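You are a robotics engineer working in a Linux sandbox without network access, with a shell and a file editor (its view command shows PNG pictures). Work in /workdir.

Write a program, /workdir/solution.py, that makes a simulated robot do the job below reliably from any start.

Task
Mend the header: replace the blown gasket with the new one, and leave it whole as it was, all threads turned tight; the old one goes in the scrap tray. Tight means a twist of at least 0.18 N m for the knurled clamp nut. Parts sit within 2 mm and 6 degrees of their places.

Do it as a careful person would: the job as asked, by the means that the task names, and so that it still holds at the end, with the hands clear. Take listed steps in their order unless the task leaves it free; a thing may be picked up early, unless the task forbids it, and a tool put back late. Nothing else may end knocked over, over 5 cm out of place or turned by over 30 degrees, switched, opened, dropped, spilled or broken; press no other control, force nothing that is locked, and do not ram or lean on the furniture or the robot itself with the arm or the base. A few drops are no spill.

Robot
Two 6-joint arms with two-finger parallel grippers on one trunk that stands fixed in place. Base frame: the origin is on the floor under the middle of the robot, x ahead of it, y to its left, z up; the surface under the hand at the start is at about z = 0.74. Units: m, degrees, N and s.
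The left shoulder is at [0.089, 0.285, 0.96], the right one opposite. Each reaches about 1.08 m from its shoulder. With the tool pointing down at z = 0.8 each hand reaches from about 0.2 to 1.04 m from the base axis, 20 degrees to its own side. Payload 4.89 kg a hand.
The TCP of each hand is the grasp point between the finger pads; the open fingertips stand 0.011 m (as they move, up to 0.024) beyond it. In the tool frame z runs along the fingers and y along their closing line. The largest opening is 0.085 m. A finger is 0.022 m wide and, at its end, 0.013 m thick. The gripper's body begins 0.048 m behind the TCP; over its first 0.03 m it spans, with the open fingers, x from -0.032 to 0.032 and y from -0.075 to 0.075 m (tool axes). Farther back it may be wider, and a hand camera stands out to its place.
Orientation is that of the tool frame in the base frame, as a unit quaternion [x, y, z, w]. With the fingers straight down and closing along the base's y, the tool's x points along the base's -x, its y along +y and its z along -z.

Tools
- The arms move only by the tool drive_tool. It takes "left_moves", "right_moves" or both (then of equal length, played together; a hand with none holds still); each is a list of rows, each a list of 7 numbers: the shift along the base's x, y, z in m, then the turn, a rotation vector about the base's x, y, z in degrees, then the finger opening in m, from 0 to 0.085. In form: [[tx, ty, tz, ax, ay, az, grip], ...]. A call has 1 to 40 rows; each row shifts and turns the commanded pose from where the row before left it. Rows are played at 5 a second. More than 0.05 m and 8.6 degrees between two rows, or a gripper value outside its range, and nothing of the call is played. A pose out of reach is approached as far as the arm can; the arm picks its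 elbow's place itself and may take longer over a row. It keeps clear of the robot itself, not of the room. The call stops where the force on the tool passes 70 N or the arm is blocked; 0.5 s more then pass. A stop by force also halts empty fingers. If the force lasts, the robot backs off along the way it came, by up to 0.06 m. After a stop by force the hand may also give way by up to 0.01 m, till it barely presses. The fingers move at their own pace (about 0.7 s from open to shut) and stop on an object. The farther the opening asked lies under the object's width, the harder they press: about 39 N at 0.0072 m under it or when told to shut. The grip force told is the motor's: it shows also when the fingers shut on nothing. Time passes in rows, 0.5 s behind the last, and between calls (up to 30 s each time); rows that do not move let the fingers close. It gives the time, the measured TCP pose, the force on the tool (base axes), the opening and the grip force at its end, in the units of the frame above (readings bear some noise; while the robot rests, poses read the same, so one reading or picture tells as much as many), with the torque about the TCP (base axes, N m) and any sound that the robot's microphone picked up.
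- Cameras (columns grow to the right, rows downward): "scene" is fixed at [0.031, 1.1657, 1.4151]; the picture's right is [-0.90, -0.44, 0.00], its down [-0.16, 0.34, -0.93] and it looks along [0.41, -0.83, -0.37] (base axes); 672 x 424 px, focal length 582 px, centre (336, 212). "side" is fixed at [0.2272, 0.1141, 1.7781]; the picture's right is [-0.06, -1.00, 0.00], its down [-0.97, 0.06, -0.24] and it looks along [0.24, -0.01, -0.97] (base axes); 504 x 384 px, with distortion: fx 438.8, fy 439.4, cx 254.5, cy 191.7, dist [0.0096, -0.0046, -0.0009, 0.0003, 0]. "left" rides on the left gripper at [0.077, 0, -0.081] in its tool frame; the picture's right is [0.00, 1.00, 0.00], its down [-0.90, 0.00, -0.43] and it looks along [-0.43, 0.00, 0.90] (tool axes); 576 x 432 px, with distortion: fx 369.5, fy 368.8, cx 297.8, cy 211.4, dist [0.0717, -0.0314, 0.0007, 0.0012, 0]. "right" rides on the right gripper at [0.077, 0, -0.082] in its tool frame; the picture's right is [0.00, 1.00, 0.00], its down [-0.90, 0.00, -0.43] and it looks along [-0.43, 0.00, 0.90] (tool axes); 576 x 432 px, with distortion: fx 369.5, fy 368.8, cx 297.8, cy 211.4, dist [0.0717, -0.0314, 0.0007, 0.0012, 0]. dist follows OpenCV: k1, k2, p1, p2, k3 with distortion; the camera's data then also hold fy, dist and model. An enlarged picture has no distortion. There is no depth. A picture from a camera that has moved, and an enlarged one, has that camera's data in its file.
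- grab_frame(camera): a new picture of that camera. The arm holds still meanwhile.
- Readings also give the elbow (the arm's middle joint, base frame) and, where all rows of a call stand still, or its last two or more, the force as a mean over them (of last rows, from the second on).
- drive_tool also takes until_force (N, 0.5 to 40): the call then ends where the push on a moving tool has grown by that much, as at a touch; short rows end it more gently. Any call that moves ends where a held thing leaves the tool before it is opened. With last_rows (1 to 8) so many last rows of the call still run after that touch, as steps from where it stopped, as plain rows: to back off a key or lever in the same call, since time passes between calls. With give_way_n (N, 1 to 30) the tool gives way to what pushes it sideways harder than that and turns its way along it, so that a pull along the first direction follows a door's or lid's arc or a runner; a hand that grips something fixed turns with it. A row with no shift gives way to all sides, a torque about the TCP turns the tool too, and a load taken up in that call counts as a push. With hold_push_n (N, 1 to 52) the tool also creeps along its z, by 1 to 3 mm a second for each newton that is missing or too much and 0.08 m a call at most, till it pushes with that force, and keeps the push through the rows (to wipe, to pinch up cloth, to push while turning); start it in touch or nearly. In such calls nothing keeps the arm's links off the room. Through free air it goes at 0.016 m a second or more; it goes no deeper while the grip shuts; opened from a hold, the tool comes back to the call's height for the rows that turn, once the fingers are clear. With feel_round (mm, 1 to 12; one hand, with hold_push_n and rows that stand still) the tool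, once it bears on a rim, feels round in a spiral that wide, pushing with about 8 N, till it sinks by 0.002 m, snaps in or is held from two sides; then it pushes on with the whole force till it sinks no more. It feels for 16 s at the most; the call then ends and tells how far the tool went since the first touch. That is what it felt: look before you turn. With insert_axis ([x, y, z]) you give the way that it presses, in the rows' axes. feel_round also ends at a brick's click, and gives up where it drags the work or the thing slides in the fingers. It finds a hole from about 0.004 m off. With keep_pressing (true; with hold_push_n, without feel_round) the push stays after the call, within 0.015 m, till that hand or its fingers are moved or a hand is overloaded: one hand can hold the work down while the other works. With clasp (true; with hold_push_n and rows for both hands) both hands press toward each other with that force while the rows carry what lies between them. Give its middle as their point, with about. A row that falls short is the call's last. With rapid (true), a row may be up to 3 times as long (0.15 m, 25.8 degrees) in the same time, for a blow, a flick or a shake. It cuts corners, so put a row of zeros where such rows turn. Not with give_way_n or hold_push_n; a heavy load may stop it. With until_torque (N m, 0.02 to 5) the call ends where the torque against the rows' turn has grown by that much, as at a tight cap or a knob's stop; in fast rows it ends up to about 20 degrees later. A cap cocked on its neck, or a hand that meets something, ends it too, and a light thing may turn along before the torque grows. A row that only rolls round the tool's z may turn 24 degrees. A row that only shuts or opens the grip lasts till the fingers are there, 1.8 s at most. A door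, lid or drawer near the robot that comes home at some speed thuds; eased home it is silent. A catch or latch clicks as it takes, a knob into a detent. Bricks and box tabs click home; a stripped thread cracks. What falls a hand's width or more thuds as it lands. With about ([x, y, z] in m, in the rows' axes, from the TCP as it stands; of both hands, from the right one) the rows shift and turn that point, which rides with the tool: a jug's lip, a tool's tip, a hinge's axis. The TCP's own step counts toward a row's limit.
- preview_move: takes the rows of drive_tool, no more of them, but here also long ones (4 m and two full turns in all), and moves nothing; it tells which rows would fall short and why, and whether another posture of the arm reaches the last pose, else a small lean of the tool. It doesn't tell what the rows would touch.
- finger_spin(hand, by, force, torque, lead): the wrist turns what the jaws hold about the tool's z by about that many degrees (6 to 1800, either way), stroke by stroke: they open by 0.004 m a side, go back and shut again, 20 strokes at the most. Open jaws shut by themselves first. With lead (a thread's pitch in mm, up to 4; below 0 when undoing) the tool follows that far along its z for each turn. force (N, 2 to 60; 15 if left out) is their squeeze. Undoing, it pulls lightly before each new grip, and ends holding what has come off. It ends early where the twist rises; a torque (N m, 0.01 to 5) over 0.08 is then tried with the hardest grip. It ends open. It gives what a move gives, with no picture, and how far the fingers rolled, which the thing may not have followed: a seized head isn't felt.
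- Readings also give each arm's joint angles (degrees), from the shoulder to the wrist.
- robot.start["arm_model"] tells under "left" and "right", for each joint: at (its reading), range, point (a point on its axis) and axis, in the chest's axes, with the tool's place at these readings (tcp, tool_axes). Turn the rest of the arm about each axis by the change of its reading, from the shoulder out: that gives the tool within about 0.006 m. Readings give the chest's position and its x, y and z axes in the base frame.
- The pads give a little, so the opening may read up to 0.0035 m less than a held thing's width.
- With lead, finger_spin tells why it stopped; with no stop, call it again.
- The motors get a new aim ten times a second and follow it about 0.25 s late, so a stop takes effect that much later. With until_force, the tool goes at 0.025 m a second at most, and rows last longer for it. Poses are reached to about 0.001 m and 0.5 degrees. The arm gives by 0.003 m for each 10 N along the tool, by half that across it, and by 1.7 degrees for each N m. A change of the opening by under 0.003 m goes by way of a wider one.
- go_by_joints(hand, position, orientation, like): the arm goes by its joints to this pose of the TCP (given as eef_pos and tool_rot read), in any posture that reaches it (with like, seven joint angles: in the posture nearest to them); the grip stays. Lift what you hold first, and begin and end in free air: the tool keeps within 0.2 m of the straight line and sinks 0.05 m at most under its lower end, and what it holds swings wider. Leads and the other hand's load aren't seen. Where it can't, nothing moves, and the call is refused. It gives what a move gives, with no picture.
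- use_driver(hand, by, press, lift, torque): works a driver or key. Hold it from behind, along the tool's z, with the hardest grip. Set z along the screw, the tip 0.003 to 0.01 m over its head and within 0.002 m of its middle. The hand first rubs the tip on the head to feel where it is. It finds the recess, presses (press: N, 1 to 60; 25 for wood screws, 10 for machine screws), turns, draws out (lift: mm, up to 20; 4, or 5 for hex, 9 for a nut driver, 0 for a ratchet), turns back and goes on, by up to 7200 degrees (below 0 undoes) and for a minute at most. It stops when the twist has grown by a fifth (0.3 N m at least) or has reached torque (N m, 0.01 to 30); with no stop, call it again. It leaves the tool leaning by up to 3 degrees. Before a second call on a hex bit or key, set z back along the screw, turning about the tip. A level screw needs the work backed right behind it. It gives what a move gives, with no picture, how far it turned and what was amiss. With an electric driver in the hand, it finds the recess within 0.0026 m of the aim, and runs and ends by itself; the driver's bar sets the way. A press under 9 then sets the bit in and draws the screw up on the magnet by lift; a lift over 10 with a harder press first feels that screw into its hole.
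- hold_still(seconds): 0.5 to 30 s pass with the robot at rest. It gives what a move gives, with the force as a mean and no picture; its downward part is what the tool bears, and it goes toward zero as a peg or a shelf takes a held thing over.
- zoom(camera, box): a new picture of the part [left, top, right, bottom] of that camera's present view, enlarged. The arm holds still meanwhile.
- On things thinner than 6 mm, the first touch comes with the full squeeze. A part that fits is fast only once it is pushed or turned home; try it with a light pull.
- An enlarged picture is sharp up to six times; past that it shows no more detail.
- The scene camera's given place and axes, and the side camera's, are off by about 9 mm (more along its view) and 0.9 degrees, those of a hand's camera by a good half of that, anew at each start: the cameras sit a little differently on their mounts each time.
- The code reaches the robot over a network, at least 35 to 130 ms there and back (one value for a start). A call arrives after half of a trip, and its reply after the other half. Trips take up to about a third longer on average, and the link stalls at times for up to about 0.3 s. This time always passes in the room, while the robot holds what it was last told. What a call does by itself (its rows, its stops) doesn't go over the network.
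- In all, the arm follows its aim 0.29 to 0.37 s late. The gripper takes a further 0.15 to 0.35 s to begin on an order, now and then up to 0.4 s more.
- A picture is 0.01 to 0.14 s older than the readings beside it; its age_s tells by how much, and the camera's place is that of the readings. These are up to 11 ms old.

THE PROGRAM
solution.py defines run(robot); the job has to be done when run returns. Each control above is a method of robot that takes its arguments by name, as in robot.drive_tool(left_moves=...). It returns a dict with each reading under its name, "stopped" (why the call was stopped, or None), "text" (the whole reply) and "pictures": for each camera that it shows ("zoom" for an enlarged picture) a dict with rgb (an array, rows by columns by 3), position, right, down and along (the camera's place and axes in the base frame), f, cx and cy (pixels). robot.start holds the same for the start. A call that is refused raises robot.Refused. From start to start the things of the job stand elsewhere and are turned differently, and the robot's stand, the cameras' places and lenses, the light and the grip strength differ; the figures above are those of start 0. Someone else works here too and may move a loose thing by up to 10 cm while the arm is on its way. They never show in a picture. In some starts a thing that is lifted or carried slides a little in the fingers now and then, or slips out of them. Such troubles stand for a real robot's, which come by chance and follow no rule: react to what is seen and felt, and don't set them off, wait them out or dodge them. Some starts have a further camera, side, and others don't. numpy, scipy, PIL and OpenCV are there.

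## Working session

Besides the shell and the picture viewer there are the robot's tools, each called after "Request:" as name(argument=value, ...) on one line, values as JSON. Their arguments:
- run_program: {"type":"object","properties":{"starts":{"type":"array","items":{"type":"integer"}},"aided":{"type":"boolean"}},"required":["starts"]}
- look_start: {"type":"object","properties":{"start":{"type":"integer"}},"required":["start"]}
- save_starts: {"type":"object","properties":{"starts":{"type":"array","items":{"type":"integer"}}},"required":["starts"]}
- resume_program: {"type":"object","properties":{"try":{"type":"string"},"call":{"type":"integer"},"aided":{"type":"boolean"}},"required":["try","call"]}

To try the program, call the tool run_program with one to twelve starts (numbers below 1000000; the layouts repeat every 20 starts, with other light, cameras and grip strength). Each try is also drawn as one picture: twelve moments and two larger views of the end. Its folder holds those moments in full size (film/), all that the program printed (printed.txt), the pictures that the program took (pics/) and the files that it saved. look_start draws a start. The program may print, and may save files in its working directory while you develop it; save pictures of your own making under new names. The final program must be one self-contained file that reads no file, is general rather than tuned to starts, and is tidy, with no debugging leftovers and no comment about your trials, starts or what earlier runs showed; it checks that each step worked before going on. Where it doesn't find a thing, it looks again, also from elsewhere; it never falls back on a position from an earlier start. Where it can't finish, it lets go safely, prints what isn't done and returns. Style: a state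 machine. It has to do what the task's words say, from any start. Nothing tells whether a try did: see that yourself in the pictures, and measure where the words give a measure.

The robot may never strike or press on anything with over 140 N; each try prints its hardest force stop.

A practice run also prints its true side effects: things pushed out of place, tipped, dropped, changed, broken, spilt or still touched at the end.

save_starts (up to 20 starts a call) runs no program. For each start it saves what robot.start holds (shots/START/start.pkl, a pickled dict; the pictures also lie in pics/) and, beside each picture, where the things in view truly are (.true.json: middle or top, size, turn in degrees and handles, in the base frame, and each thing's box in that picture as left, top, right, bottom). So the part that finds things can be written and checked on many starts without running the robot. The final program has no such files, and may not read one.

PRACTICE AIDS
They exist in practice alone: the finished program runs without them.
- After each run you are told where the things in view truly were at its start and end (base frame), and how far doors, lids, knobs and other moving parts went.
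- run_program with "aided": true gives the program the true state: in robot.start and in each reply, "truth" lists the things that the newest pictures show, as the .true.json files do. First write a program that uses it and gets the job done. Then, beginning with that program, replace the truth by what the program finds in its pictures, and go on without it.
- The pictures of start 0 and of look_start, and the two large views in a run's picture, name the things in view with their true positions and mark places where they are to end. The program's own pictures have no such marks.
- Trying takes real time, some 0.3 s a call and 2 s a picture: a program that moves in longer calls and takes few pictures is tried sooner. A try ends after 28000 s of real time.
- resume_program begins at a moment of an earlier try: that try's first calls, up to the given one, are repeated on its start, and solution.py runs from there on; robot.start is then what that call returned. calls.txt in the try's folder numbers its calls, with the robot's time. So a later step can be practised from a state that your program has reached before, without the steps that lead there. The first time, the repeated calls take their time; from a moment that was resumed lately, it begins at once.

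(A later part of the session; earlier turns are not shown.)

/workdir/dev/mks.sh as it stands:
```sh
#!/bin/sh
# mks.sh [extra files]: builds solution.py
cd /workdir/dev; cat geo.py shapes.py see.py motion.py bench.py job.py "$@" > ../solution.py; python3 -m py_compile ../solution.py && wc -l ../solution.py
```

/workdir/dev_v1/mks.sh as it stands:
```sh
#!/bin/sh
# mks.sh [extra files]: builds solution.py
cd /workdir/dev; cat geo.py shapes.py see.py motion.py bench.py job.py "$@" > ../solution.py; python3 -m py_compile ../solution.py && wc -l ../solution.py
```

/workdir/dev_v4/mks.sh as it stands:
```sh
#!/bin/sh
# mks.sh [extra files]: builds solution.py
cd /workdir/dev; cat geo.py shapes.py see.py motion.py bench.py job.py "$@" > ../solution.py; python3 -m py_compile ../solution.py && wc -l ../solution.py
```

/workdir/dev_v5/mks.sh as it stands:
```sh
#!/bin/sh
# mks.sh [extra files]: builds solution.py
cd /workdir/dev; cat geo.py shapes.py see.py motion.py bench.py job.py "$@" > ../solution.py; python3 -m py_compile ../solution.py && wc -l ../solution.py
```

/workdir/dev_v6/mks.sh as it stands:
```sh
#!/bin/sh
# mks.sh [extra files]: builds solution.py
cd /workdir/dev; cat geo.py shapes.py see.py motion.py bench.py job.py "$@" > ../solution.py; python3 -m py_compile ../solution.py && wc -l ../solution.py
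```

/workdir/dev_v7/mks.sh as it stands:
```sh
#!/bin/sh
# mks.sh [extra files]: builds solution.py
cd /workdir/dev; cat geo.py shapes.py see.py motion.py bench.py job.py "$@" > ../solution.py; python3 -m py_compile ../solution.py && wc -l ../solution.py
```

```bash
cd /workdir/dev; cat geo.py; sed -n 1,150p see.py
```

```text
"""Mends the header: nuts, yoke and casting off, the blown gasket to the scrap tray, the new one on, all back and tight.

The left hand does the work and its camera all the looking. Things are found by fitting their outlines to pictures.
"""
from collections import namedtuple
from contextlib import suppress
from copy import copy
from itertools import chain, islice, product

import numpy as np
import cv2
from scipy import ndimage
from scipy.optimize import least_squares
from scipy.spatial.transform import Rotation as Rot

MM = 0.001
UP = np.array([0.0, 0.0, 1.0])
DOWN = Rot.from_quat([0, 1, 0, 0])


# ---------------------------------------------------------------- geometry

def turn(axis, degrees):
    return Rot.from_euler(axis, degrees, degrees=True)


def unit(v):
    return v / np.linalg.norm(v, axis=-1, keepdims=True)


class Pose:
    """A place and an orientation."""

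    def __init__(self, p=(0, 0, 0), R=Rot.identity()):
        self.p, self.R = np.array(p, float), R

    def __mul__(self, other):
        return Pose(self.apply(other.p), self.R * other.R)

    def inv(self):
        return Pose(-self.R.inv().apply(self.p), self.R.inv())

    def apply(self, points):
        return np.asarray(points) @ self.R.as_matrix().T + self.p

    def raised(self, dz):
        return Pose(self.p + UP * dz, self.R)

    def nudged(self, step, axes):
        """Shifted along and turned about these axes (mm, degrees)."""
        return Pose(self.p + axes.apply(step[:3]) * MM, Rot.from_rotvec(axes.apply(step[3:]), degrees=True) * self.R)

    def turned(self, R, about):
        return Pose(about + R.apply(self.p - about), R * self.R)

    def apart(self, other):
        return np.linalg.norm(self.p - other.p)

    def angle(self, other):
        return np.degrees((self.R * other.R.inv()).magnitude())

    @property
    def yaw(self):
        x = self.R.apply([1, 0, 0])
        return np.degrees(np.arctan2(x[1], x[0]))

    @property
    def tilt(self):
        return np.degrees(np.arccos(np.clip(self.R.apply(UP)[2], -1, 1)))


def outline(circles, spacing=2.0):
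    """Evenly spaced points round the convex hull of circles (x, y, radius)."""
    angle = np.linspace(0, 2 * np.pi, 96, endpoint=False)
    points = np.vstack([[x, y] + r * np.c_[np.cos(angle), np.sin(angle)] for x, y, r in circles])
    hull = points[cv2.convexHull(points.astype(np.float32), returnPoints=False).ravel()]
    hull = np.vstack([hull, hull[:1]])
    way = np.r_[0, np.cumsum(np.linalg.norm(np.diff(hull, axis=0), axis=1))]
    at = np.linspace(0, way[-1], max(20, int(way[-1] / spacing)), endpoint=False)
    return np.c_[np.interp(at, way, hull[:, 0]), np.interp(at, way, hull[:, 1])]


def rounded_box(a, b, r, x=0, y=0):
    return [(x + i * (a - r), y + j * (b - r), r) for i in (-1, 1) for j in (-1, 1)]


def ring(circles, z, spacing=2.0):
    """Rows of point, tangent and radius (none) along a level outline; drawn in mm, given in m."""
    xy = outline(circles, spacing)
    along = unit(np.roll(xy, -1, 0) - np.roll(xy, 1, 0))
    return np.c_[xy * MM, np.full(len(xy), z * MM), along, np.zeros((len(xy), 2))]


def flanks(line, radius):
    """The two outlines of a round rod that runs along a line."""
    return np.vstack([np.c_[line[:, :6], np.full(len(line), side * radius * MM)] for side in (-1, 1)])


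class Prism:
    """An upright convex body: the hull of some circles between two heights (mm)."""

    def __init__(self, circles, low, high):
        self.circles, self.low, self.high = circles, low, high
        angle = np.linspace(0, 2 * np.pi, 24, endpoint=False)
        sides = np.c_[np.cos(angle), np.sin(angle)]
        reach = np.max([sides @ [x, y] + r for x, y, r in circles], axis=0)
        self.normals = np.vstack([np.c_[sides, np.zeros(24)], UP, -UP])
        self.limits = np.r_[reach, high, -low] * MM

    def rims(self, spacing=2.0):
        return np.vstack([ring(self.circles, z, spacing) for z in (self.low, self.high)])

    def core(self):
        """Points deep inside the body."""
        points = ring(self.circles, (self.low + self.high) / 2, 10)[:, :3]
        return (points + points.mean(0)) / 2

    def flanks(self):
        (x, y, radius), = self.circles
        return flanks(np.array([[x * MM, y * MM, z * MM, *UP] for z in np.arange(self.low + 1, self.high, 2)]), radius)

    def distance(self, points):
        return (points @ self.normals.T - self.limits).max(-1)

    def hides(self, points, eye, grown):
        """Which points lie in or behind the body, seen from the eye."""
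        room = self.limits + grown - points @ self.normals.T
        rate = (eye - points) @ self.normals.T
        at = room / np.where(np.abs(rate) < 1e-9, 1e-9, rate)
        enter = np.where(rate < -1e-9, at, 0).max(-1)
        leave = np.where(rate >= -1e-9, at, 1).min(-1)
        return enter < leave


class Shape:
    """What a thing looks like: solid bodies, edges, and patches of known colour."""

    def __init__(self, bodies, edges, paint=(), period=180):
        self.bodies, self.edges, self.period = bodies, np.vstack(edges), period
        self.points = np.vstack([body.rims(6) for body in bodies])[:, :3]
        self.core = np.vstack([body.core() for body in bodies])
        self.middle = self.points.mean(0)
        self.size = np.linalg.norm(self.points, axis=1).max()
        self.paint = [(colour, points[:, :3]) for colour, points in paint]

    def bottom(self, pose):
        return pose.apply(self.points)[:, 2].min()

    def top(self, pose):
        return pose.apply(self.points)[:, 2].max()

    def distance(self, points):
        return np.min([body.distance(points) for body in self.bodies], axis=0)

    def edges_from(self, eye):
        """Points and tangents of the edges that are in sight from there."""
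        points, along, radius = np.split(self.edges, [3, 6], axis=1)
        across = np.cross(along, unit(eye - points))
        sine = np.linalg.norm(across, axis=1)
        points = points + radius * across / np.maximum(sine, 1e-6)[:, None]
        seen = (sine > 0.35) & ~self.hides(points, eye)
        return points[seen], along[seen]

    def hides(self, points, eye, grown=-0.3 * MM):
        return np.any([body.hides(points, eye, grown) for body in self.bodies], axis=0)


# ---------------------------------------------------------------- pictures

WOOD = np.array([0.26, -0.32])
# Each colour's shades: log(red / green) and log(blue / green) as against the bench's, and how far they may stray.
COLOURS = {"wood": [(0, 0, 0.1, 0.12)], "green": [(-0.68, 0.08, 0.25, 0.25)], "blue": [(-0.6, 0.78, 0.3, 0.3)],
           "red": [(0.7, 0.26, 0.45, 0.25)], "copper": [(0.32, -0.12, 0.2, 0.2), (0.48, -0.38, 0.18, 0.2)],
           "rust": [(0.04, 0.21, 0.17, 0.13)], "steel": [(-0.26, 0.38, 0.14, 0.14)],
           "brass": [(-0.24, -0.05, 0.13, 0.2), (-0.12, -0.16, 0.12, 0.15),
                     (-0.02, -0.28, 0.14, 0.17), (0.14, -0.6, 0.12, 0.28)]}
FINE = (1.3, 0.8, 0.8)
Sighting = namedtuple("Sighting", "pose support")


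def best_of(sightings):
    return max(filter(None, sightings), key=lambda seen: seen.support, default=None)


def sample(image, uv):
    uv = uv.astype(np.float32)
    return cv2.remap(image, uv[..., 0], uv[..., 1], cv2.INTER_LINEAR, borderMode=cv2.BORDER_REPLICATE)


def camera_pose(picture):
    axes = np.array([picture["right"], picture["down"], picture["along"]], float).T
    return Pose(picture["position"], Rot.from_matrix(axes))


def hidden(points, eye, screens):
    """Which points lie behind one of these things (shape and pose)."""
    backs = [(shape, pose.inv()) for shape, pose in screens]
    return np.any([shape.hides(back.apply(points), back.apply(eye), 0.7 * MM) for shape, back in backs], axis=0)


class View:
    """A picture of the hand camera, and the things known to stand in the way in it."""

    def __init__(self, picture, hand, opening, mount, wood):
        self.rgb, self.hand = np.ascontiguousarray(picture["rgb"]), hand
        self.lens = np.array([[picture["f"], 0, picture["cx"] - 0.5],
                              [0, picture.get("fy", picture["f"]), picture["cy"] - 0.5], [0, 0, 1.0]])
        self.distortion = np.array(picture.get("dist", np.zeros(5)), float)
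        smooth = cv2.GaussianBlur(self.rgb.astype(np.float32) / 255, (0, 0), 0.7)
        self.lab = cv2.cvtColor(smooth, cv2.COLOR_RGB2Lab) * np.float32([1, 1.5, 1.5])
        self.tint = np.log((smooth[..., ::2] + 0.02) / (smooth[..., 1:2] + 0.02))
        self.tint[smooth[..., :2].min(-1) > 0.94] = wood + COLOURS["brass"][0][:2]  # polished brass glares white
        self.wood = wood
        self.screens = [(gripper(opening), hand)]
        self.set_mount(mount)

    def set_mount(self, mount):
        camera = self.hand * mount
        self.eye, self.axes = camera.p, camera.R.as_matrix()

    def project(self, points):
        q = (points - self.eye) @ self.axes
        x, y = np.moveaxis(np.clip(q[..., :2] / np.maximum(q[..., 2:], 1e-3), -1.2, 1.2), -1, 0)
        k1, k2, p1, p2, k3 = self.distortion
        r2 = x * x + y * y
        gain = 1 + r2 * (k1 + r2 * (k2 + r2 * k3))
        bent = np.stack([x * gain + 2 * p1 * x * y + p2 * (r2 + 2 * x * x),
                         y * gain + 2 * p2 * x * y + p1 * (r2 + 2 * y * y)], -1)
        return bent * self.lens.diagonal()[:2] + self.lens[:2, 2]

    def rays(self, pixels):
        """Lines of sight in the camera's own axes."""
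        xy = cv2.undistortPoints(np.reshape(pixels, (-1, 1, 2)).astype(float), self.lens, self.distortion)[:, 0]
        return np.c_[xy, np.ones(len(xy))]

    def inside(self, uv):
        return ((uv > 4) & (uv < np.array(self.rgb.shape[1::-1]) - 5)).all(-1)

    def behind(self, things):
        """The same picture, with these things (shape and pose) known to be in the way too."""
        view = copy(self)
        view.screens = self.screens + things
        return view

    def shows(self, points):
        return self.inside(self.project(points)) & ~hidden(points, self.eye, self.screens)

    def tinted(self, name, tint):
        """How well tints match a colour, from 0 to 1."""
        stray = np.min([(((tint - self.wood - shade[:2]) / shade[2:]) ** 2).sum(-1) for shade in COLOURS[name]], axis=0)
        return 1 / (1 + stray ** 3)

    def colour(self, name, points):
        """How well the picture has this colour at these points."""
        uv = self.project(points).reshape(-1, points.shape[-2], 2)
        return (self.inside(uv) * self.tinted(name, sample(self.tint, uv))).reshape(points.shape[:-1])

    def patches(self, name, pixels):
        """Lines of sight to the patches of a colour that have about this radius, the fullest first."""
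        match = ndimage.gaussian_filter(self.tinted(name, self.tint) ** 4, 0.7 * pixels, mode="constant")
        peaks = np.argwhere((match == ndimage.maximum_filter(match, int(2 * pixels))) & (match > 0.2 * match.max()))
        peaks = peaks[np.argsort(-match[tuple(peaks.T)])]
        return [self.axes @ self.rays(peak[::-1])[0] for peak in peaks]

    def painted(self, shape, pose):
        """How well a thing in this pose has its colours."""
        seen = [(name, points[self.shows(pose.apply(points))]) for name, points in shape.paint]
        matches = [self.colour(name, pose.apply(points)) for name, points in seen if len(points) > 2]
        return float(np.concatenate(matches).mean()) if matches else 0.0

    def edge_maps(self, grid):
        """For eight directions on a level grid, how clearly an edge runs that way."""
        uv = self.project(grid)
        gx, gy = [cv2.Sobel(sample(self.lab, uv), cv2.CV_32F, *order) / 4 for order in ((0, 1), (1, 0))]
        xx, xy, yy = (gx * gx).sum(-1), (gx * gy).sum(-1), (gy * gy).sum(-1)
        weight = (self.inside(uv) / (xx + yy + 1e-6) / (xx + yy + 7.0 ** 2)).astype(np.float32)
        ways = [(float(np.cos(a)), float(np.sin(a))) for a in np.arange(8) * np.pi / 8]
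        return [cv2.GaussianBlur(cv2.dilate((s * s * xx - 2 * s * c * xy + c * c * yy) ** 2 * weight, np.ones((2, 2))),
                                 (3, 3), 0) for c, s in ways]

    def match_edges(self, shape, pose, reach):
        """Looks across each edge of a shape for the picture's nearest strong one.

        Gives the shape's points, their normals and matches in the picture, and the matches' strengths (0 to 1).
        """
        points, tangents = shape.edges_from(pose.inv().apply(self.eye))
        seen = self.shows(pose.apply(points))
        if not seen.any():
            return np.zeros((0, 3)), np.zeros((0, 2)), np.zeros((0, 2)), np.zeros(0)
        uv = self.project(pose.apply(points[seen]))
        along = unit(self.project(pose.apply(points[seen] + MM * tangents[seen])) - uv)
        normal = along[:, ::-1] * [1, -1]
        reach = max(1.5, reach * self.lens[0, 0] / np.linalg.norm(pose.p - self.eye))
        steps = np.arange(-int(2 * reach) - 3, int(2 * reach) + 4) / 2
        line = uv[:, None] + steps[:, None] * normal[:, None]
        profile = sum(sample(self.lab, line + aside * along[:, None]) for aside in (-1.2, 0, 1.2)) / 3
        slope = np.linalg.norm(profile[:, 4:] - profile[:, :-4], axis=-1)
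        before, here, after, steps = slope[:, :-2], slope[:, 1:-1], slope[:, 2:], steps[3:-3]
        strength = here ** 2 / (here ** 2 + 4.0 ** 2) * ((here >= before) & (here > after))
        best = np.arange(len(uv)), (np.sqrt(here) * strength * np.exp(-(steps / reach) ** 2)).argmax(1)
        fine = (before - after)[best] / np.minimum((before - 2 * here + after)[best], -1e-6) / 4
        return (points[seen], normal, uv + (steps[best[1]] + np.clip(fine, -0.25, 0.25))[:, None] * normal,
                strength[best])


def calibrate(views, mount):
    """How the camera really sits on the hand, from features seen in several pictures; and how many agree."""
    sift = cv2.SIFT_create(1500, contrastThreshold=0.008, enable_precise_upscale=True)
    found = [sift.detectAndCompute(cv2.cvtColor(view.rgb, cv2.COLOR_RGB2GRAY), None) for view in views]
    rays = [view.rays([point.pt for point in points]) for view, (points, _) in zip(views, found)]
    pairs = []
    for i in range(len(views)):
        for j in range(i):
            alike = [a for a, b in cv2.BFMatcher().knnMatch(found[i][1], found[j][1], k=2)
                     if a.distance < 0.7 * b.distance]
```

```bash
cd /workdir/dev; ./mks.sh; awk 'length>120' ../solution.py | wc -l; python3 -m pyflakes ../solution.py 2>&1 | head; grep -n "open(\|pickle\|truth\|json" ../solution.py | grep -v "arm.open\|def open"; md5sum ../solution.py; cp ../solution.py ../final_candidate_2.py.txt; diff ../final_candidate_1.py.txt ../solution.py | grep -c '^[<>]'
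```

```text
1721 ../solution.py
0
python3.13: No module named pyflakes
d0868b206e85497e058910959a703c94  ../solution.py
69
```

Request:
run_program(starts=[112,113,114,115,116,117,118,119,120,121,122,123])

```text
start 112: the program ran to its end; ended at 860 s after 517 calls; force stops 0; side effects: none; picture: runs/055_start112/film.png
truly, at the start (base frame, m): new gasket middle [0.9, -0.069, 0.759], turned -74.0 degrees; header casting middle [0.906, 0.125, 0.788], turned -90.0 degrees; clamp yoke middle [0.877, 0.125, 0.798], turned -90.0 degrees; knurled clamp nut middle [0.877, 0.16, 0.823], turned -90.0 degrees; knurled clamp nut middle [0.877, 0.09, 0.823], turned -90.0 degrees; blown gasket middle [0.877, 0.125, 0.771], turned -90.0 degrees; scrap tray top [0.735, 0.013, 0.744], turned -109.0 degrees; steel ball middle [0.713, -0.26, 0.761], turned -90.0 degrees; valve plunger middle [0.713, -0.315, 0.763], turned -90.0 degrees; valve spring middle [0.713, -0.21, 0.759], turned -90.0 degrees; pivot pin middle [0.71, -0.37, 0.761], turned -90.0 degrees; whistle lever middle [0.783, -0.259, 0.764], turned -90.0 degrees; valve bonnet middle [0.713, -0.435, 0.768], turned -90.0 degrees; acorn nut middle [0.789, -0.363, 0.763], turned -90.0 degrees; whistle parts board middle [0.749, -0.385, 0.753], turned -90.0 degrees; spacer sleeve middle [0.783, -0.42, 0.771], turned -90.0 degrees
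truly, at the end (base frame, m): new gasket middle [0.876, 0.125, 0.771], turned -90.0 degrees; header casting middle [0.906, 0.125, 0.788], turned -90.0 degrees; clamp yoke middle [0.877, 0.125, 0.798], turned -90.0 degrees; knurled clamp nut middle [0.877, 0.16, 0.823], turned 30.0 degrees; knurled clamp nut middle [0.877, 0.09, 0.823], turned -2.0 degrees; blown gasket middle [0.736, 0.011, 0.745], turned -109.0 degrees; scrap tray top [0.735, 0.013, 0.744], turned -109.0 degrees; scrap tray middle [0.735, 0.013, 0.751], turned -109.0 degrees; wet header leaflet middle [1.081, 0.055, 0.873], turned -90.0 degrees; gasket rest middle [0.9, -0.069, 0.749], turned -74.0 degrees; valve spring middle [0.713, -0.21, 0.759], turned -90.0 degrees; valve bonnet middle [0.713, -0.435, 0.768], turned -90.0 degrees; copper washer middle [0.713, -0.5, 0.759], turned -90.0 degrees; whistle lever middle [0.783, -0.259, 0.764], turned -90.0 degrees; pivot pin middle [0.71, -0.37, 0.761], turned -90.0 degrees
The header is mended.

start 113: the program ran to its end; ended at 775 s after 442 calls; force stops 0; side effects: none; picture: runs/055_start113/film.png
truly, at the start (base frame, m): new gasket middle [0.465, -0.073, 0.759], turned -74.0 degrees; header casting middle [0.456, 0.075, 0.788], turned -90.0 degrees; clamp yoke middle [0.427, 0.075, 0.798], turned -90.0 degrees; knurled clamp nut middle [0.427, 0.11, 0.823], turned -90.0 degrees; knurled clamp nut middle [0.427, 0.04, 0.823], turned -90.0 degrees; blown gasket middle [0.427, 0.075, 0.771], turned -90.0 degrees; scrap tray top [0.326, -0.123, 0.744], turned -86.0 degrees; whistle leaflet middle [0.631, -0.435, 0.873], turned -90.0 degrees; wet header leaflet middle [0.633, 0.005, 0.873], turned -89.0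 degrees; gasket rest middle [0.465, -0.073, 0.749], turned -74.0 degrees; whistle lever middle [0.333, -0.309, 0.764], turned -90.0 degrees; scrap tray middle [0.326, -0.123, 0.751], turned -86.0 degrees; acorn nut middle [0.339, -0.413, 0.763], turned -90.0 degrees
truly, at the end (base frame, m): new gasket middle [0.426, 0.075, 0.771], turned -90.0 degrees; header casting middle [0.455, 0.074, 0.788], turned -90.0 degrees; clamp yoke middle [0.427, 0.074, 0.798], turned -90.0 degrees; knurled clamp nut middle [0.427, 0.11, 0.823], turned 60.0 degrees; knurled clamp nut middle [0.427, 0.04, 0.823], turned 56.0 degrees; blown gasket middle [0.327, -0.122, 0.745], turned -86.0 degrees; scrap tray top [0.326, -0.123, 0.744], turned -86.0 degrees; gasket rest middle [0.465, -0.073, 0.749], turned -74.0 degrees; wet header leaflet middle [0.633, 0.005, 0.873], turned -89.0 degrees; scrap tray middle [0.326, -0.123, 0.751], turned -86.0 degrees; whistle leaflet middle [0.631, -0.435, 0.873], turned -90.0 degrees; whistle bell middle [0.333, -0.535, 0.773], turned -90.0 degrees; spacer sleeve middle [0.333, -0.47, 0.771], turned -90.0 degrees; acorn nut middle [0.339, -0.413, 0.763], turned -90.0 degrees; valve bonnet middle [0.263, -0.485, 0.768], turned -90.0 degrees; whistle parts board middle [0.299, -0.435, 0.753], turned -90.0 degrees
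The header is mended.

start 114: the program ran to its end; ended at 854 s after 489 calls; force stops 0; side effects: none; picture: runs/055_start114/film.png
truly, at the start (base frame, m): new gasket middle [0.505, -0.076, 0.759], turned -86.0 degrees; header casting middle [0.506, 0.125, 0.788], turned -90.0 degrees; clamp yoke middle [0.477, 0.125, 0.798], turned -90.0 degrees; knurled clamp nut middle [0.477, 0.16, 0.823], turned -90.0 degrees; knurled clamp nut middle [0.477, 0.09, 0.823], turned -90.0 degrees; blown gasket middle [0.477, 0.125, 0.771], turned -90.0 degrees; scrap tray top [0.348, 0.022, 0.744], turned -91.0 degrees; wet header leaflet middle [0.67, 0.054, 0.873], turned -91.0 degrees; gasket rest middle [0.505, -0.076, 0.749], turned -86.0 degrees; whistle lever middle [0.383, -0.259, 0.764], turned -90.0 degrees; whistle leaflet middle [0.681, -0.385, 0.873], turned -90.0 degrees; valve spring middle [0.313, -0.21, 0.759], turned -90.0 degrees; scrap tray middle [0.348, 0.022, 0.751], turned -91.0 degrees
truly, at the end (base frame, m): new gasket middle [0.477, 0.126, 0.771], turned -90.0 degrees; header casting middle [0.506, 0.126, 0.788], turned -90.0 degrees; clamp yoke middle [0.477, 0.125, 0.798], turned -90.0 degrees; knurled clamp nut middle [0.477, 0.16, 0.823], turned 23.0 degrees; knurled clamp nut middle [0.477, 0.09, 0.823], turned 24.0 degrees; blown gasket middle [0.35, 0.024, 0.745], turned -91.0 degrees; scrap tray top [0.348, 0.022, 0.744], turned -91.0 degrees; scrap tray middle [0.348, 0.022, 0.751], turned -91.0 degrees; wet header leaflet middle [0.67, 0.054, 0.873], turned -91.0 degrees; gasket rest middle [0.505, -0.076, 0.749], turned -86.0 degrees; whistle bell middle [0.383, -0.485, 0.773], turned -90.0 degrees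; spacer sleeve middle [0.383, -0.42, 0.771], turned -90.0 degrees; valve bonnet middle [0.313, -0.435, 0.768], turned -90.0 degrees; copper washer middle [0.313, -0.5, 0.759], turned -90.0 degrees; acorn nut middle [0.389, -0.363, 0.763], turned -90.0 degrees; whistle leaflet middle [0.681, -0.385, 0.873], turned -90.0 degrees
The header is mended.

start 115: the program ran to its end; ended at 780 s after 470 calls; force stops 0; side effects: none; picture: runs/055_start115/film.png
truly, at the start (base frame, m): new gasket middle [0.432, -0.13, 0.759], turned -113.0 degrees; header casting middle [0.456, 0.075, 0.788], turned -90.0 degrees; clamp yoke middle [0.427, 0.075, 0.798], turned -90.0 degrees; knurled clamp nut middle [0.427, 0.11, 0.823], turned -90.0 degrees; knurled clamp nut middle [0.427, 0.04, 0.823], turned -90.0 degrees; blown gasket middle [0.427, 0.075, 0.771], turned -90.0 degrees; scrap tray top [0.291, -0.052, 0.744], turned -107.0 degrees; whistle leaflet middle [0.631, -0.435, 0.873], turned -90.0 degrees; wet header leaflet middle [0.631, 0.005, 0.873], turned -90.0 degrees; gasket rest middle [0.432, -0.13, 0.749], turned -113.0 degrees; whistle lever middle [0.333, -0.309, 0.764], turned -90.0 degrees; acorn nut middle [0.339, -0.413, 0.763], turned -90.0 degrees
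truly, at the end (base frame, m): new gasket middle [0.428, 0.076, 0.771], turned -90.0 degrees; header casting middle [0.455, 0.075, 0.788], turned -90.0 degrees; clamp yoke middle [0.428, 0.075, 0.798], turned -90.0 degrees; knurled clamp nut middle [0.427, 0.11, 0.823], turned 26.0 degrees; knurled clamp nut middle [0.427, 0.04, 0.823], turned 28.0 degrees; blown gasket middle [0.293, -0.052, 0.745], turned -108.0 degrees; scrap tray top [0.291, -0.052, 0.744], turned -107.0 degrees; scrap tray middle [0.291, -0.052, 0.751], turned -107.0 degrees; wet header leaflet middle [0.631, 0.005, 0.873], turned -90.0 degrees; gasket rest middle [0.432, -0.13, 0.749], turned -113.0 degrees; whistle leaflet middle [0.631, -0.435, 0.873], turned -90.0 degrees; whistle bell middle [0.333, -0.535, 0.773], turned -90.0 degrees; spacer sleeve middle [0.333, -0.47, 0.771], turned -90.0 degrees; acorn nut middle [0.339, -0.413, 0.763], turned -90.0 degrees; valve bonnet middle [0.263, -0.485, 0.768], turned -90.0 degrees; whistle parts board middle [0.299, -0.435, 0.753], turned -90.0 degrees
The header is mended.

start 116: the program ran to its end; ended at 790 s after 472 calls; force stops 0; side effects: none; picture: runs/055_start116/film.png
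truly, at the start (base frame, m): new gasket middle [0.578, -0.118, 0.759], turned -100.0 degrees; header casting middle [0.556, 0.025, 0.788], turned -90.0 degrees; clamp yoke middle [0.527, 0.025, 0.798], turned -90.0 degrees; knurled clamp nut middle [0.527, 0.06, 0.823], turned -90.0 degrees; knurled clamp nut middle [0.527, -0.01, 0.823], turned -90.0 degrees; blown gasket middle [0.527, 0.025, 0.771], turned -90.0 degrees; scrap tray top [0.41, -0.117, 0.744], turned -113.0 degrees; whistle lever middle [0.433, -0.359, 0.764], turned -90.0 degrees; valve spring middle [0.363, -0.31, 0.759], turned -90.0 degrees; steel ball middle [0.363, -0.36, 0.761], turned -90.0 degrees; gasket rest middle [0.578, -0.118, 0.749], turned -100.0 degrees; valve plunger middle [0.363, -0.415, 0.763], turned -90.0 degrees; acorn nut middle [0.439, -0.463, 0.763], turned -90.0 degrees; whistle leaflet middle [0.731, -0.485, 0.873], turned -90.0 degrees; scrap tray middle [0.41, -0.117, 0.751], turned -113.0 degrees; wet header leaflet middle [0.731, -0.045, 0.873], turned -90.0 degrees
truly, at the end (base frame, m): new gasket middle [0.527, 0.026, 0.771], turned -90.0 degrees; header casting middle [0.556, 0.024, 0.788], turned -90.0 degrees; clamp yoke middle [0.527, 0.025, 0.798], turned -90.0 degrees; knurled clamp nut middle [0.527, 0.06, 0.823], turned 30.0 degrees; knurled clamp nut middle [0.527, -0.01, 0.823], turned 26.0 degrees; blown gasket middle [0.411, -0.116, 0.745], turned -113.0 degrees; scrap tray top [0.41, -0.117, 0.744], turned -113.0 degrees; scrap tray middle [0.41, -0.117, 0.751], turned -113.0 degrees; gasket rest middle [0.578, -0.118, 0.749], turned -100.0 degrees; wet header leaflet middle [0.731, -0.045, 0.873], turned -90.0 degrees; spacer sleeve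 middle [0.433, -0.52, 0.771], turned -90.0 degrees; whistle bell middle [0.433, -0.585, 0.773], turned -90.0 degrees; acorn nut middle [0.439, -0.463, 0.763], turned -90.0 degrees; valve bonnet middle [0.363, -0.535, 0.768], turned -90.0 degrees; valve plunger middle [0.363, -0.415, 0.763], turned -90.0 degrees; pivot pin middle [0.36, -0.47, 0.761], turned -90.0 degrees
The header is mended.

start 117: the program ran to its end; ended at 809 s after 487 calls; force stops 0; side effects: none; picture: runs/055_start117/film.png
truly, at the start (base frame, m): new gasket middle [0.514, -0.087, 0.759], turned -80.0 degrees; header casting middle [0.556, 0.125, 0.788], turned -90.0 degrees; clamp yoke middle [0.527, 0.125, 0.798], turned -90.0 degrees; knurled clamp nut middle [0.527, 0.16, 0.823], turned -90.0 degrees; knurled clamp nut middle [0.527, 0.09, 0.823], turned -90.0 degrees; blown gasket middle [0.527, 0.125, 0.771], turned -90.0 degrees; scrap tray top [0.389, -0.048, 0.744], turned -103.0 degrees; whistle leaflet middle [0.731, -0.385, 0.873], turned -90.0 degrees; whistle lever middle [0.433, -0.259, 0.764], turned -90.0 degrees; gasket rest middle [0.514, -0.087, 0.749], turned -80.0 degrees; acorn nut middle [0.439, -0.363, 0.763], turned -90.0 degrees; wet header leaflet middle [0.729, 0.054, 0.873], turned -91.0 degrees; valve spring middle [0.363, -0.21, 0.759], turned -90.0 degrees; steel ball middle [0.363, -0.26, 0.761], turned -90.0 degrees; spacer sleeve middle [0.433, -0.42, 0.771], turned -90.0 degrees; valve plunger middle [0.363, -0.315, 0.763], turned -90.0 degrees
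truly, at the end (base frame, m): new gasket middle [0.527, 0.126, 0.771], turned -90.0 degrees; header casting middle [0.556, 0.125, 0.788], turned -90.0 degrees; clamp yoke middle [0.528, 0.125, 0.798], turned -90.0 degrees; knurled clamp nut middle [0.527, 0.16, 0.823], turned 53.0 degrees; knurled clamp nut middle [0.527, 0.09, 0.823], turned 24.0 degrees; blown gasket middle [0.388, -0.047, 0.745], turned -102.0 degrees; scrap tray top [0.39, -0.048, 0.744], turned -103.0 degrees; wet header leaflet middle [0.729, 0.054, 0.873], turned -91.0 degrees; scrap tray middle [0.39, -0.048, 0.751], turned -103.0 degrees; gasket rest middle [0.514, -0.087, 0.749], turned -80.0 degrees; whistle bell middle [0.433, -0.485, 0.773], turned -90.0 degrees; spacer sleeve middle [0.433, -0.42, 0.771], turned -90.0 degrees; valve bonnet middle [0.363, -0.435, 0.768], turned -90.0 degrees; copper washer middle [0.363, -0.5, 0.759], turned -90.0 degrees; acorn nut middle [0.439, -0.363, 0.763], turned -90.0 degrees; pivot pin middle [0.36, -0.37, 0.761], turned -90.0 degrees
The header is mended.

start 118: the program ran to its end; ended at 853 s after 511 calls; force stops 0; side effects: none; picture: runs/055_start118/film.png
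truly, at the start (base frame, m): new gasket middle [0.44, 0.024, 0.759], turned -101.0 degrees; header casting middle [0.456, 0.175, 0.788], turned -90.0 degrees; clamp yoke middle [0.427, 0.175, 0.798], turned -90.0 degrees; knurled clamp nut middle [0.427, 0.21, 0.823], turned -90.0 degrees; knurled clamp nut middle [0.427, 0.14, 0.823], turned -90.0 degrees; blown gasket middle [0.427, 0.175, 0.771], turned -90.0 degrees; scrap tray top [0.316, 0.001, 0.744], turned -83.0 degrees; wet header leaflet middle [0.625, 0.103, 0.873], turned -92.0 degrees; gasket rest middle [0.44, 0.024, 0.749], turned -101.0 degrees; whistle leaflet middle [0.631, -0.335, 0.873], turned -90.0 degrees; whistle lever middle [0.333, -0.209, 0.764], turned -90.0 degrees; scrap tray middle [0.316, 0.001, 0.751], turned -83.0 degrees
truly, at the end (base frame, m): new gasket middle [0.427, 0.176, 0.771], turned -90.0 degrees; header casting middle [0.456, 0.176, 0.788], turned -90.0 degrees; clamp yoke middle [0.426, 0.175, 0.798], turned -90.0 degrees; knurled clamp nut middle [0.427, 0.21, 0.823], turned 1.0 degrees; knurled clamp nut middle [0.427, 0.14, 0.823], turned 9.0 degrees; blown gasket middle [0.316, 0.004, 0.745], turned -83.0 degrees; scrap tray top [0.316, 0.001, 0.744], turned -83.0 degrees; gasket rest middle [0.44, 0.024, 0.749], turned -101.0 degrees; wet header leaflet middle [0.625, 0.103, 0.873], turned -92.0 degrees; scrap tray middle [0.316, 0.001, 0.751], turned -83.0 degrees; whistle bell middle [0.333, -0.435, 0.773], turned -90.0 degrees; whistle leaflet middle [0.631, -0.335, 0.873], turned -90.0 degrees; spacer sleeve middle [0.333, -0.37, 0.771], turned -90.0 degrees; copper washer middle [0.263, -0.45, 0.759], turned -90.0 degrees; valve bonnet middle [0.263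, -0.385, 0.768], turned -90.0 degrees; acorn nut middle [0.339, -0.313, 0.763], turned -90.0 degrees
The header is mended.

start 119: the program ran to its end; ended at 781 s after 465 calls; force stops 0; side effects: none; picture: runs/055_start119/film.png
truly, at the start (base frame, m): new gasket middle [0.511, -0.124, 0.759], turned -70.0 degrees; header casting middle [0.506, 0.075, 0.788], turned -90.0 degrees; clamp yoke middle [0.477, 0.075, 0.798], turned -90.0 degrees; knurled clamp nut middle [0.477, 0.11, 0.823], turned -90.0 degrees; knurled clamp nut middle [0.477, 0.04, 0.823], turned -90.0 degrees; blown gasket middle [0.477, 0.075, 0.771], turned -90.0 degrees; scrap tray top [0.359, -0.05, 0.744], turned -63.0 degrees; gasket rest middle [0.511, -0.124, 0.749], turned -70.0 degrees; whistle lever middle [0.383, -0.309, 0.764], turned -90.0 degrees; wet header leaflet middle [0.681, 0.005, 0.873], turned -90.0 degrees; whistle leaflet middle [0.681, -0.435, 0.873], turned -90.0 degrees; valve spring middle [0.313, -0.26, 0.759], turned -90.0 degrees; steel ball middle [0.313, -0.31, 0.761], turned -90.0 degrees; scrap tray middle [0.359, -0.05, 0.751], turned -63.0 degrees; acorn nut middle [0.389, -0.413, 0.763], turned -90.0 degrees; valve plunger middle [0.313, -0.365, 0.763], turned -90.0 degrees
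truly, at the end (base frame, m): new gasket middle [0.477, 0.075, 0.771], turned -90.0 degrees; header casting middle [0.507, 0.076, 0.788], turned -90.0 degrees; clamp yoke middle [0.477, 0.075, 0.798], turned -90.0 degrees; knurled clamp nut middle [0.477, 0.11, 0.823], turned 19.0 degrees; knurled clamp nut middle [0.477, 0.04, 0.823], turned 23.0 degrees; blown gasket middle [0.359, -0.049, 0.745], turned -63.0 degrees; scrap tray top [0.359, -0.05, 0.744], turned -63.0 degrees; scrap tray middle [0.359, -0.05, 0.751], turned -63.0 degrees; wet header leaflet middle [0.681, 0.005, 0.873], turned -90.0 degrees; gasket rest middle [0.511, -0.124, 0.749], turned -70.0 degrees; whistle bell middle [0.383, -0.535, 0.773], turned -90.0 degrees; spacer sleeve middle [0.383, -0.47, 0.771], turned -90.0 degrees; acorn nut middle [0.389, -0.413, 0.763], turned -90.0 degrees; valve bonnet middle [0.313, -0.485, 0.768], turned -90.0 degrees; whistle leaflet middle [0.681, -0.435, 0.873], turned -90.0 degrees; copper washer middle [0.313, -0.55, 0.759], turned -90.0 degrees
The header is mended.

start 120: the program ran to its end; ended at 831 s after 487 calls; force stops 0; side effects: none; picture: runs/055_start120/film.png
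truly, at the start (base frame, m): new gasket middle [0.512, -0.073, 0.759], turned -107.0 degrees; header casting middle [0.556, 0.125, 0.788], turned -90.0 degrees; clamp yoke middle [0.527, 0.125, 0.798], turned -90.0 degrees; knurled clamp nut middle [0.527, 0.16, 0.823], turned -90.0 degrees; knurled clamp nut middle [0.527, 0.09, 0.823], turned -90.0 degrees; blown gasket middle [0.527, 0.125, 0.771], turned -90.0 degrees; scrap tray top [0.395, -0.066, 0.744], turned -93.0 degrees; gasket rest middle [0.512, -0.073, 0.749], turned -107.0 degrees; wet header leaflet middle [0.731, 0.055, 0.873], turned -90.0 degrees; whistle lever middle [0.433, -0.259, 0.764], turned -90.0 degrees; scrap tray middle [0.395, -0.066, 0.751], turned -93.0 degrees; valve spring middle [0.363, -0.21, 0.759], turned -90.0 degrees; steel ball middle [0.363, -0.26, 0.761], turned -90.0 degrees; whistle leaflet middle [0.731, -0.385, 0.873], turned -90.0 degrees; valve plunger middle [0.363, -0.315, 0.763], turned -90.0 degrees; acorn nut middle [0.439, -0.363, 0.763], turned -90.0 degrees
truly, at the end (base frame, m): new gasket middle [0.528, 0.125, 0.771], turned -90.0 degrees; header casting middle [0.556, 0.125, 0.788], turned -90.0 degrees; clamp yoke middle [0.526, 0.125, 0.798], turned -90.0 degrees; knurled clamp nut middle [0.527, 0.16, 0.823], turned 0.0 degrees; knurled clamp nut middle [0.527, 0.09, 0.823], turned 23.0 degrees; blown gasket middle [0.397, -0.065, 0.745], turned -92.0 degrees; scrap tray top [0.395, -0.066, 0.744], turned -93.0 degrees; wet header leaflet middle [0.731, 0.055, 0.873], turned -90.0 degrees; gasket rest middle [0.512, -0.073, 0.749], turned -107.0 degrees; scrap tray middle [0.395, -0.066, 0.751], turned -93.0 degrees; whistle bell middle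 [0.433, -0.485, 0.773], turned -90.0 degrees; spacer sleeve middle [0.433, -0.42, 0.771], turned -90.0 degrees; valve bonnet middle [0.363, -0.435, 0.768], turned -90.0 degrees; copper washer middle [0.363, -0.5, 0.759], turned -90.0 degrees; acorn nut middle [0.439, -0.363, 0.763], turned -90.0 degrees; pivot pin middle [0.361, -0.37, 0.761], turned -90.0 degrees
The header is mended.

start 121: the program ran to its end; ended at 894 s after 472 calls; force stops 0; side effects: none; picture: runs/055_start121/film.png
truly, at the start (base frame, m): new gasket middle [0.471, -0.12, 0.759], turned -86.0 degrees; header casting middle [0.456, 0.075, 0.788], turned -90.0 degrees; clamp yoke middle [0.427, 0.075, 0.798], turned -90.0 degrees; knurled clamp nut middle [0.427, 0.11, 0.823], turned -90.0 degrees; knurled clamp nut middle [0.427, 0.04, 0.823], turned -90.0 degrees; blown gasket middle [0.427, 0.075, 0.771], turned -90.0 degrees; scrap tray top [0.302, -0.021, 0.744], turned -76.0 degrees; wet header leaflet middle [0.626, 0.003, 0.873], turned -92.0 degrees; gasket rest middle [0.471, -0.12, 0.749], turned -86.0 degrees; whistle leaflet middle [0.631, -0.435, 0.873], turned -90.0 degrees; whistle lever middle [0.333, -0.309, 0.764], turned -90.0 degrees; scrap tray middle [0.302, -0.021, 0.751], turned -76.0 degrees; valve spring middle [0.263, -0.26, 0.759], turned -90.0 degrees; steel ball middle [0.263, -0.31, 0.761], turned -90.0 degrees; acorn nut middle [0.339, -0.413, 0.763], turned -90.0 degrees; valve plunger middle [0.263, -0.365, 0.763], turned -90.0 degrees
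truly, at the end (base frame, m): new gasket middle [0.427, 0.075, 0.771], turned -89.0 degrees; header casting middle [0.456, 0.076, 0.788], turned -90.0 degrees; clamp yoke middle [0.427, 0.074, 0.798], turned -91.0 degrees; knurled clamp nut middle [0.427, 0.11, 0.823], turned 34.0 degrees; knurled clamp nut middle [0.427, 0.04, 0.823], turned 54.0 degrees; blown gasket middle [0.302, -0.019, 0.745], turned -76.0 degrees; scrap tray top [0.302, -0.021, 0.744], turned -76.0 degrees; scrap tray middle [0.302, -0.021, 0.751], turned -76.0 degrees; wet header leaflet middle [0.626, 0.003, 0.873], turned -92.0 degrees; gasket rest middle [0.471, -0.12, 0.749], turned -86.0 degrees; whistle leaflet middle [0.631, -0.435, 0.873], turned -90.0 degrees; whistle bell middle [0.333, -0.535, 0.773], turned -90.0 degrees; spacer sleeve middle [0.333, -0.47, 0.771], turned -90.0 degrees; acorn nut middle [0.339, -0.413, 0.763], turned -90.0 degrees; valve bonnet middle [0.263, -0.485, 0.768], turned -90.0 degrees; whistle parts board middle [0.299, -0.435, 0.753], turned -90.0 degrees
The new gasket has left the fingers; looking for it.
The header is mended.

start 122: the program ran to its end; ended at 818 s after 477 calls; force stops 0; side effects: none; picture: runs/055_start122/film.png
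truly, at the start (base frame, m): new gasket middle [0.579, -0.095, 0.759], turned -90.0 degrees; header casting middle [0.556, 0.125, 0.788], turned -90.0 degrees; clamp yoke middle [0.527, 0.125, 0.798], turned -90.0 degrees; knurled clamp nut middle [0.527, 0.16, 0.823], turned -90.0 degrees; knurled clamp nut middle [0.527, 0.09, 0.823], turned -90.0 degrees; blown gasket middle [0.527, 0.125, 0.771], turned -90.0 degrees; scrap tray top [0.427, -0.031, 0.744], turned -95.0 degrees; gasket rest middle [0.579, -0.095, 0.749], turned -90.0 degrees; whistle lever middle [0.433, -0.259, 0.764], turned -90.0 degrees; wet header leaflet middle [0.731, 0.055, 0.873], turned -90.0 degrees; scrap tray middle [0.427, -0.031, 0.751], turned -95.0 degrees; valve spring middle [0.363, -0.21, 0.759], turned -90.0 degrees; steel ball middle [0.363, -0.26, 0.761], turned -90.0 degrees; whistle leaflet middle [0.731, -0.385, 0.873], turned -90.0 degrees; valve plunger middle [0.363, -0.315, 0.763], turned -90.0 degrees; acorn nut middle [0.439, -0.363, 0.763], turned -90.0 degrees
truly, at the end (base frame, m): new gasket middle [0.527, 0.126, 0.771], turned -90.0 degrees; header casting middle [0.555, 0.126, 0.788], turned -90.0 degrees; clamp yoke middle [0.527, 0.124, 0.798], turned -90.0 degrees; knurled clamp nut middle [0.527, 0.16, 0.823], turned 59.0 degrees; knurled clamp nut middle [0.527, 0.09, 0.823], turned 15.0 degrees; blown gasket middle [0.427, -0.029, 0.745], turned -95.0 degrees; scrap tray top [0.427, -0.031, 0.744], turned -95.0 degrees; scrap tray middle [0.427, -0.031, 0.751], turned -95.0 degrees; wet header leaflet middle [0.731, 0.055, 0.873], turned -90.0 degrees; whistle bell middle [0.433, -0.485, 0.773], turned -90.0 degrees; gasket rest middle [0.579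, -0.095, 0.749], turned -90.0 degrees; spacer sleeve middle [0.433, -0.42, 0.771], turned -90.0 degrees; valve bonnet middle [0.363, -0.435, 0.768], turned -90.0 degrees; copper washer middle [0.363, -0.5, 0.759], turned -90.0 degrees; acorn nut middle [0.439, -0.363, 0.763], turned -90.0 degrees; pivot pin middle [0.36, -0.37, 0.761], turned -90.0 degrees
The header is mended.

start 123: the program ran to its end; ended at 908 s after 480 calls; force stops 0; side effects: none; picture: runs/055_start123/film.png
truly, at the start (base frame, m): new gasket middle [0.44, 0.017, 0.759], turned -84.0 degrees; header casting middle [0.556, 0.125, 0.788], turned -90.0 degrees; clamp yoke middle [0.527, 0.125, 0.798], turned -90.0 degrees; knurled clamp nut middle [0.527, 0.16, 0.823], turned -90.0 degrees; knurled clamp nut middle [0.527, 0.09, 0.823], turned -90.0 degrees; blown gasket middle [0.527, 0.125, 0.771], turned -90.0 degrees; scrap tray top [0.39, 0.188, 0.744], turned -94.0 degrees; wet header leaflet middle [0.727, 0.051, 0.873], turned -91.0 degrees; gasket rest middle [0.44, 0.017, 0.749], turned -84.0 degrees; whistle lever middle [0.433, -0.259, 0.764], turned -90.0 degrees; valve spring middle [0.363, -0.21, 0.759], turned -90.0 degrees; steel ball middle [0.363, -0.26, 0.761], turned -90.0 degrees; whistle leaflet middle [0.731, -0.385, 0.873], turned -90.0 degrees
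truly, at the end (base frame, m): new gasket middle [0.526, 0.125, 0.771], turned -90.0 degrees; header casting middle [0.556, 0.124, 0.788], turned -90.0 degrees; clamp yoke middle [0.527, 0.124, 0.798], turned -90.0 degrees; knurled clamp nut middle [0.527, 0.16, 0.823], turned 20.0 degrees; knurled clamp nut middle [0.527, 0.09, 0.823], turned -71.0 degrees; blown gasket middle [0.391, 0.189, 0.745], turned -94.0 degrees; scrap tray top [0.39, 0.188, 0.744], turned -94.0 degrees; scrap tray middle [0.39, 0.188, 0.751], turned -94.0 degrees; gasket rest middle [0.44, 0.017, 0.749], turned -84.0 degrees; wet header leaflet middle [0.727, 0.051, 0.873], turned -91.0 degrees; whistle bell middle [0.433, -0.485, 0.773], turned -90.0 degrees; spacer sleeve middle [0.433, -0.42, 0.771], turned -90.0 degrees; valve bonnet middle [0.363, -0.435, 0.768], turned -90.0 degrees; copper washer middle [0.363, -0.5, 0.759], turned -90.0 degrees; acorn nut middle [0.439, -0.363, 0.763], turned -90.0 degrees; pivot pin middle [0.36, -0.37, 0.761], turned -90.0 degrees
The header is mended.
```

```bash
cd /workdir/runs; ls 055_start123; tail -42 055_start123/calls.txt | tr '\n' ';'; echo; grep -c . 055_start123/printed.txt; ls 055_start123/pics | tail -8; grep -n finger_spin 055_start1*/calls.txt | awk -F: '{print $1}' | uniq -c
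```

```text
calls.txt
film
film.png
pics
printed.txt
solution.py
439 783.7 s drive_tool;440 785.5 s drive_tool;441 786.5 s drive_tool;442 787.5 s drive_tool;443 789.0 s drive_tool;444 790.0 s drive_tool;445 793.8 s drive_tool;446 799.9 s drive_tool;447 803.7 s drive_tool;448 809.3 s drive_tool;449 813.1 s drive_tool;450 818.6 s drive_tool;451 822.5 s drive_tool;452 828.1 s drive_tool;453 832.0 s drive_tool;454 837.6 s drive_tool;455 843.2 s drive_tool;456 849.0 s drive_tool;457 852.5 s drive_tool;458 854.1 s drive_tool;459 855.4 s drive_tool;460 855.5 s grab_frame;461 856.7 s drive_tool;462 857.7 s drive_tool;463 872.9 s finger_spin;464 873.7 s preview_move;465 873.9 s preview_move;466 874.0 s preview_move;467 875.7 s drive_tool;468 877.6 s drive_tool;469 877.7 s grab_frame;470 879.3 s drive_tool;471 881.7 s drive_tool;472 882.9 s drive_tool;473 884.7 s drive_tool;474 885.8 s drive_tool;475 885.9 s grab_frame;476 900.6 s finger_spin;477 901.6 s drive_tool;478 903.3 s drive_tool;479 908.1 s drive_tool;480 908.2 s grab_frame;
1
507_left.json
507_left.png
516_left.json
516_left.png
522_left.json
522_left.png
528_left.json
528_left.png
      3 055_start112/calls.txt
      3 055_start113/calls.txt
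      3 055_start114/calls.txt
      3 055_start115/calls.txt
      3 055_start116/calls.txt
      3 055_start117/calls.txt
      3 055_start118/calls.txt
      3 055_start119/calls.txt
      3 055_start120/calls.txt
      3 055_start121/calls.txt
      3 055_start122/calls.txt
      3 055_start123/calls.txt
```

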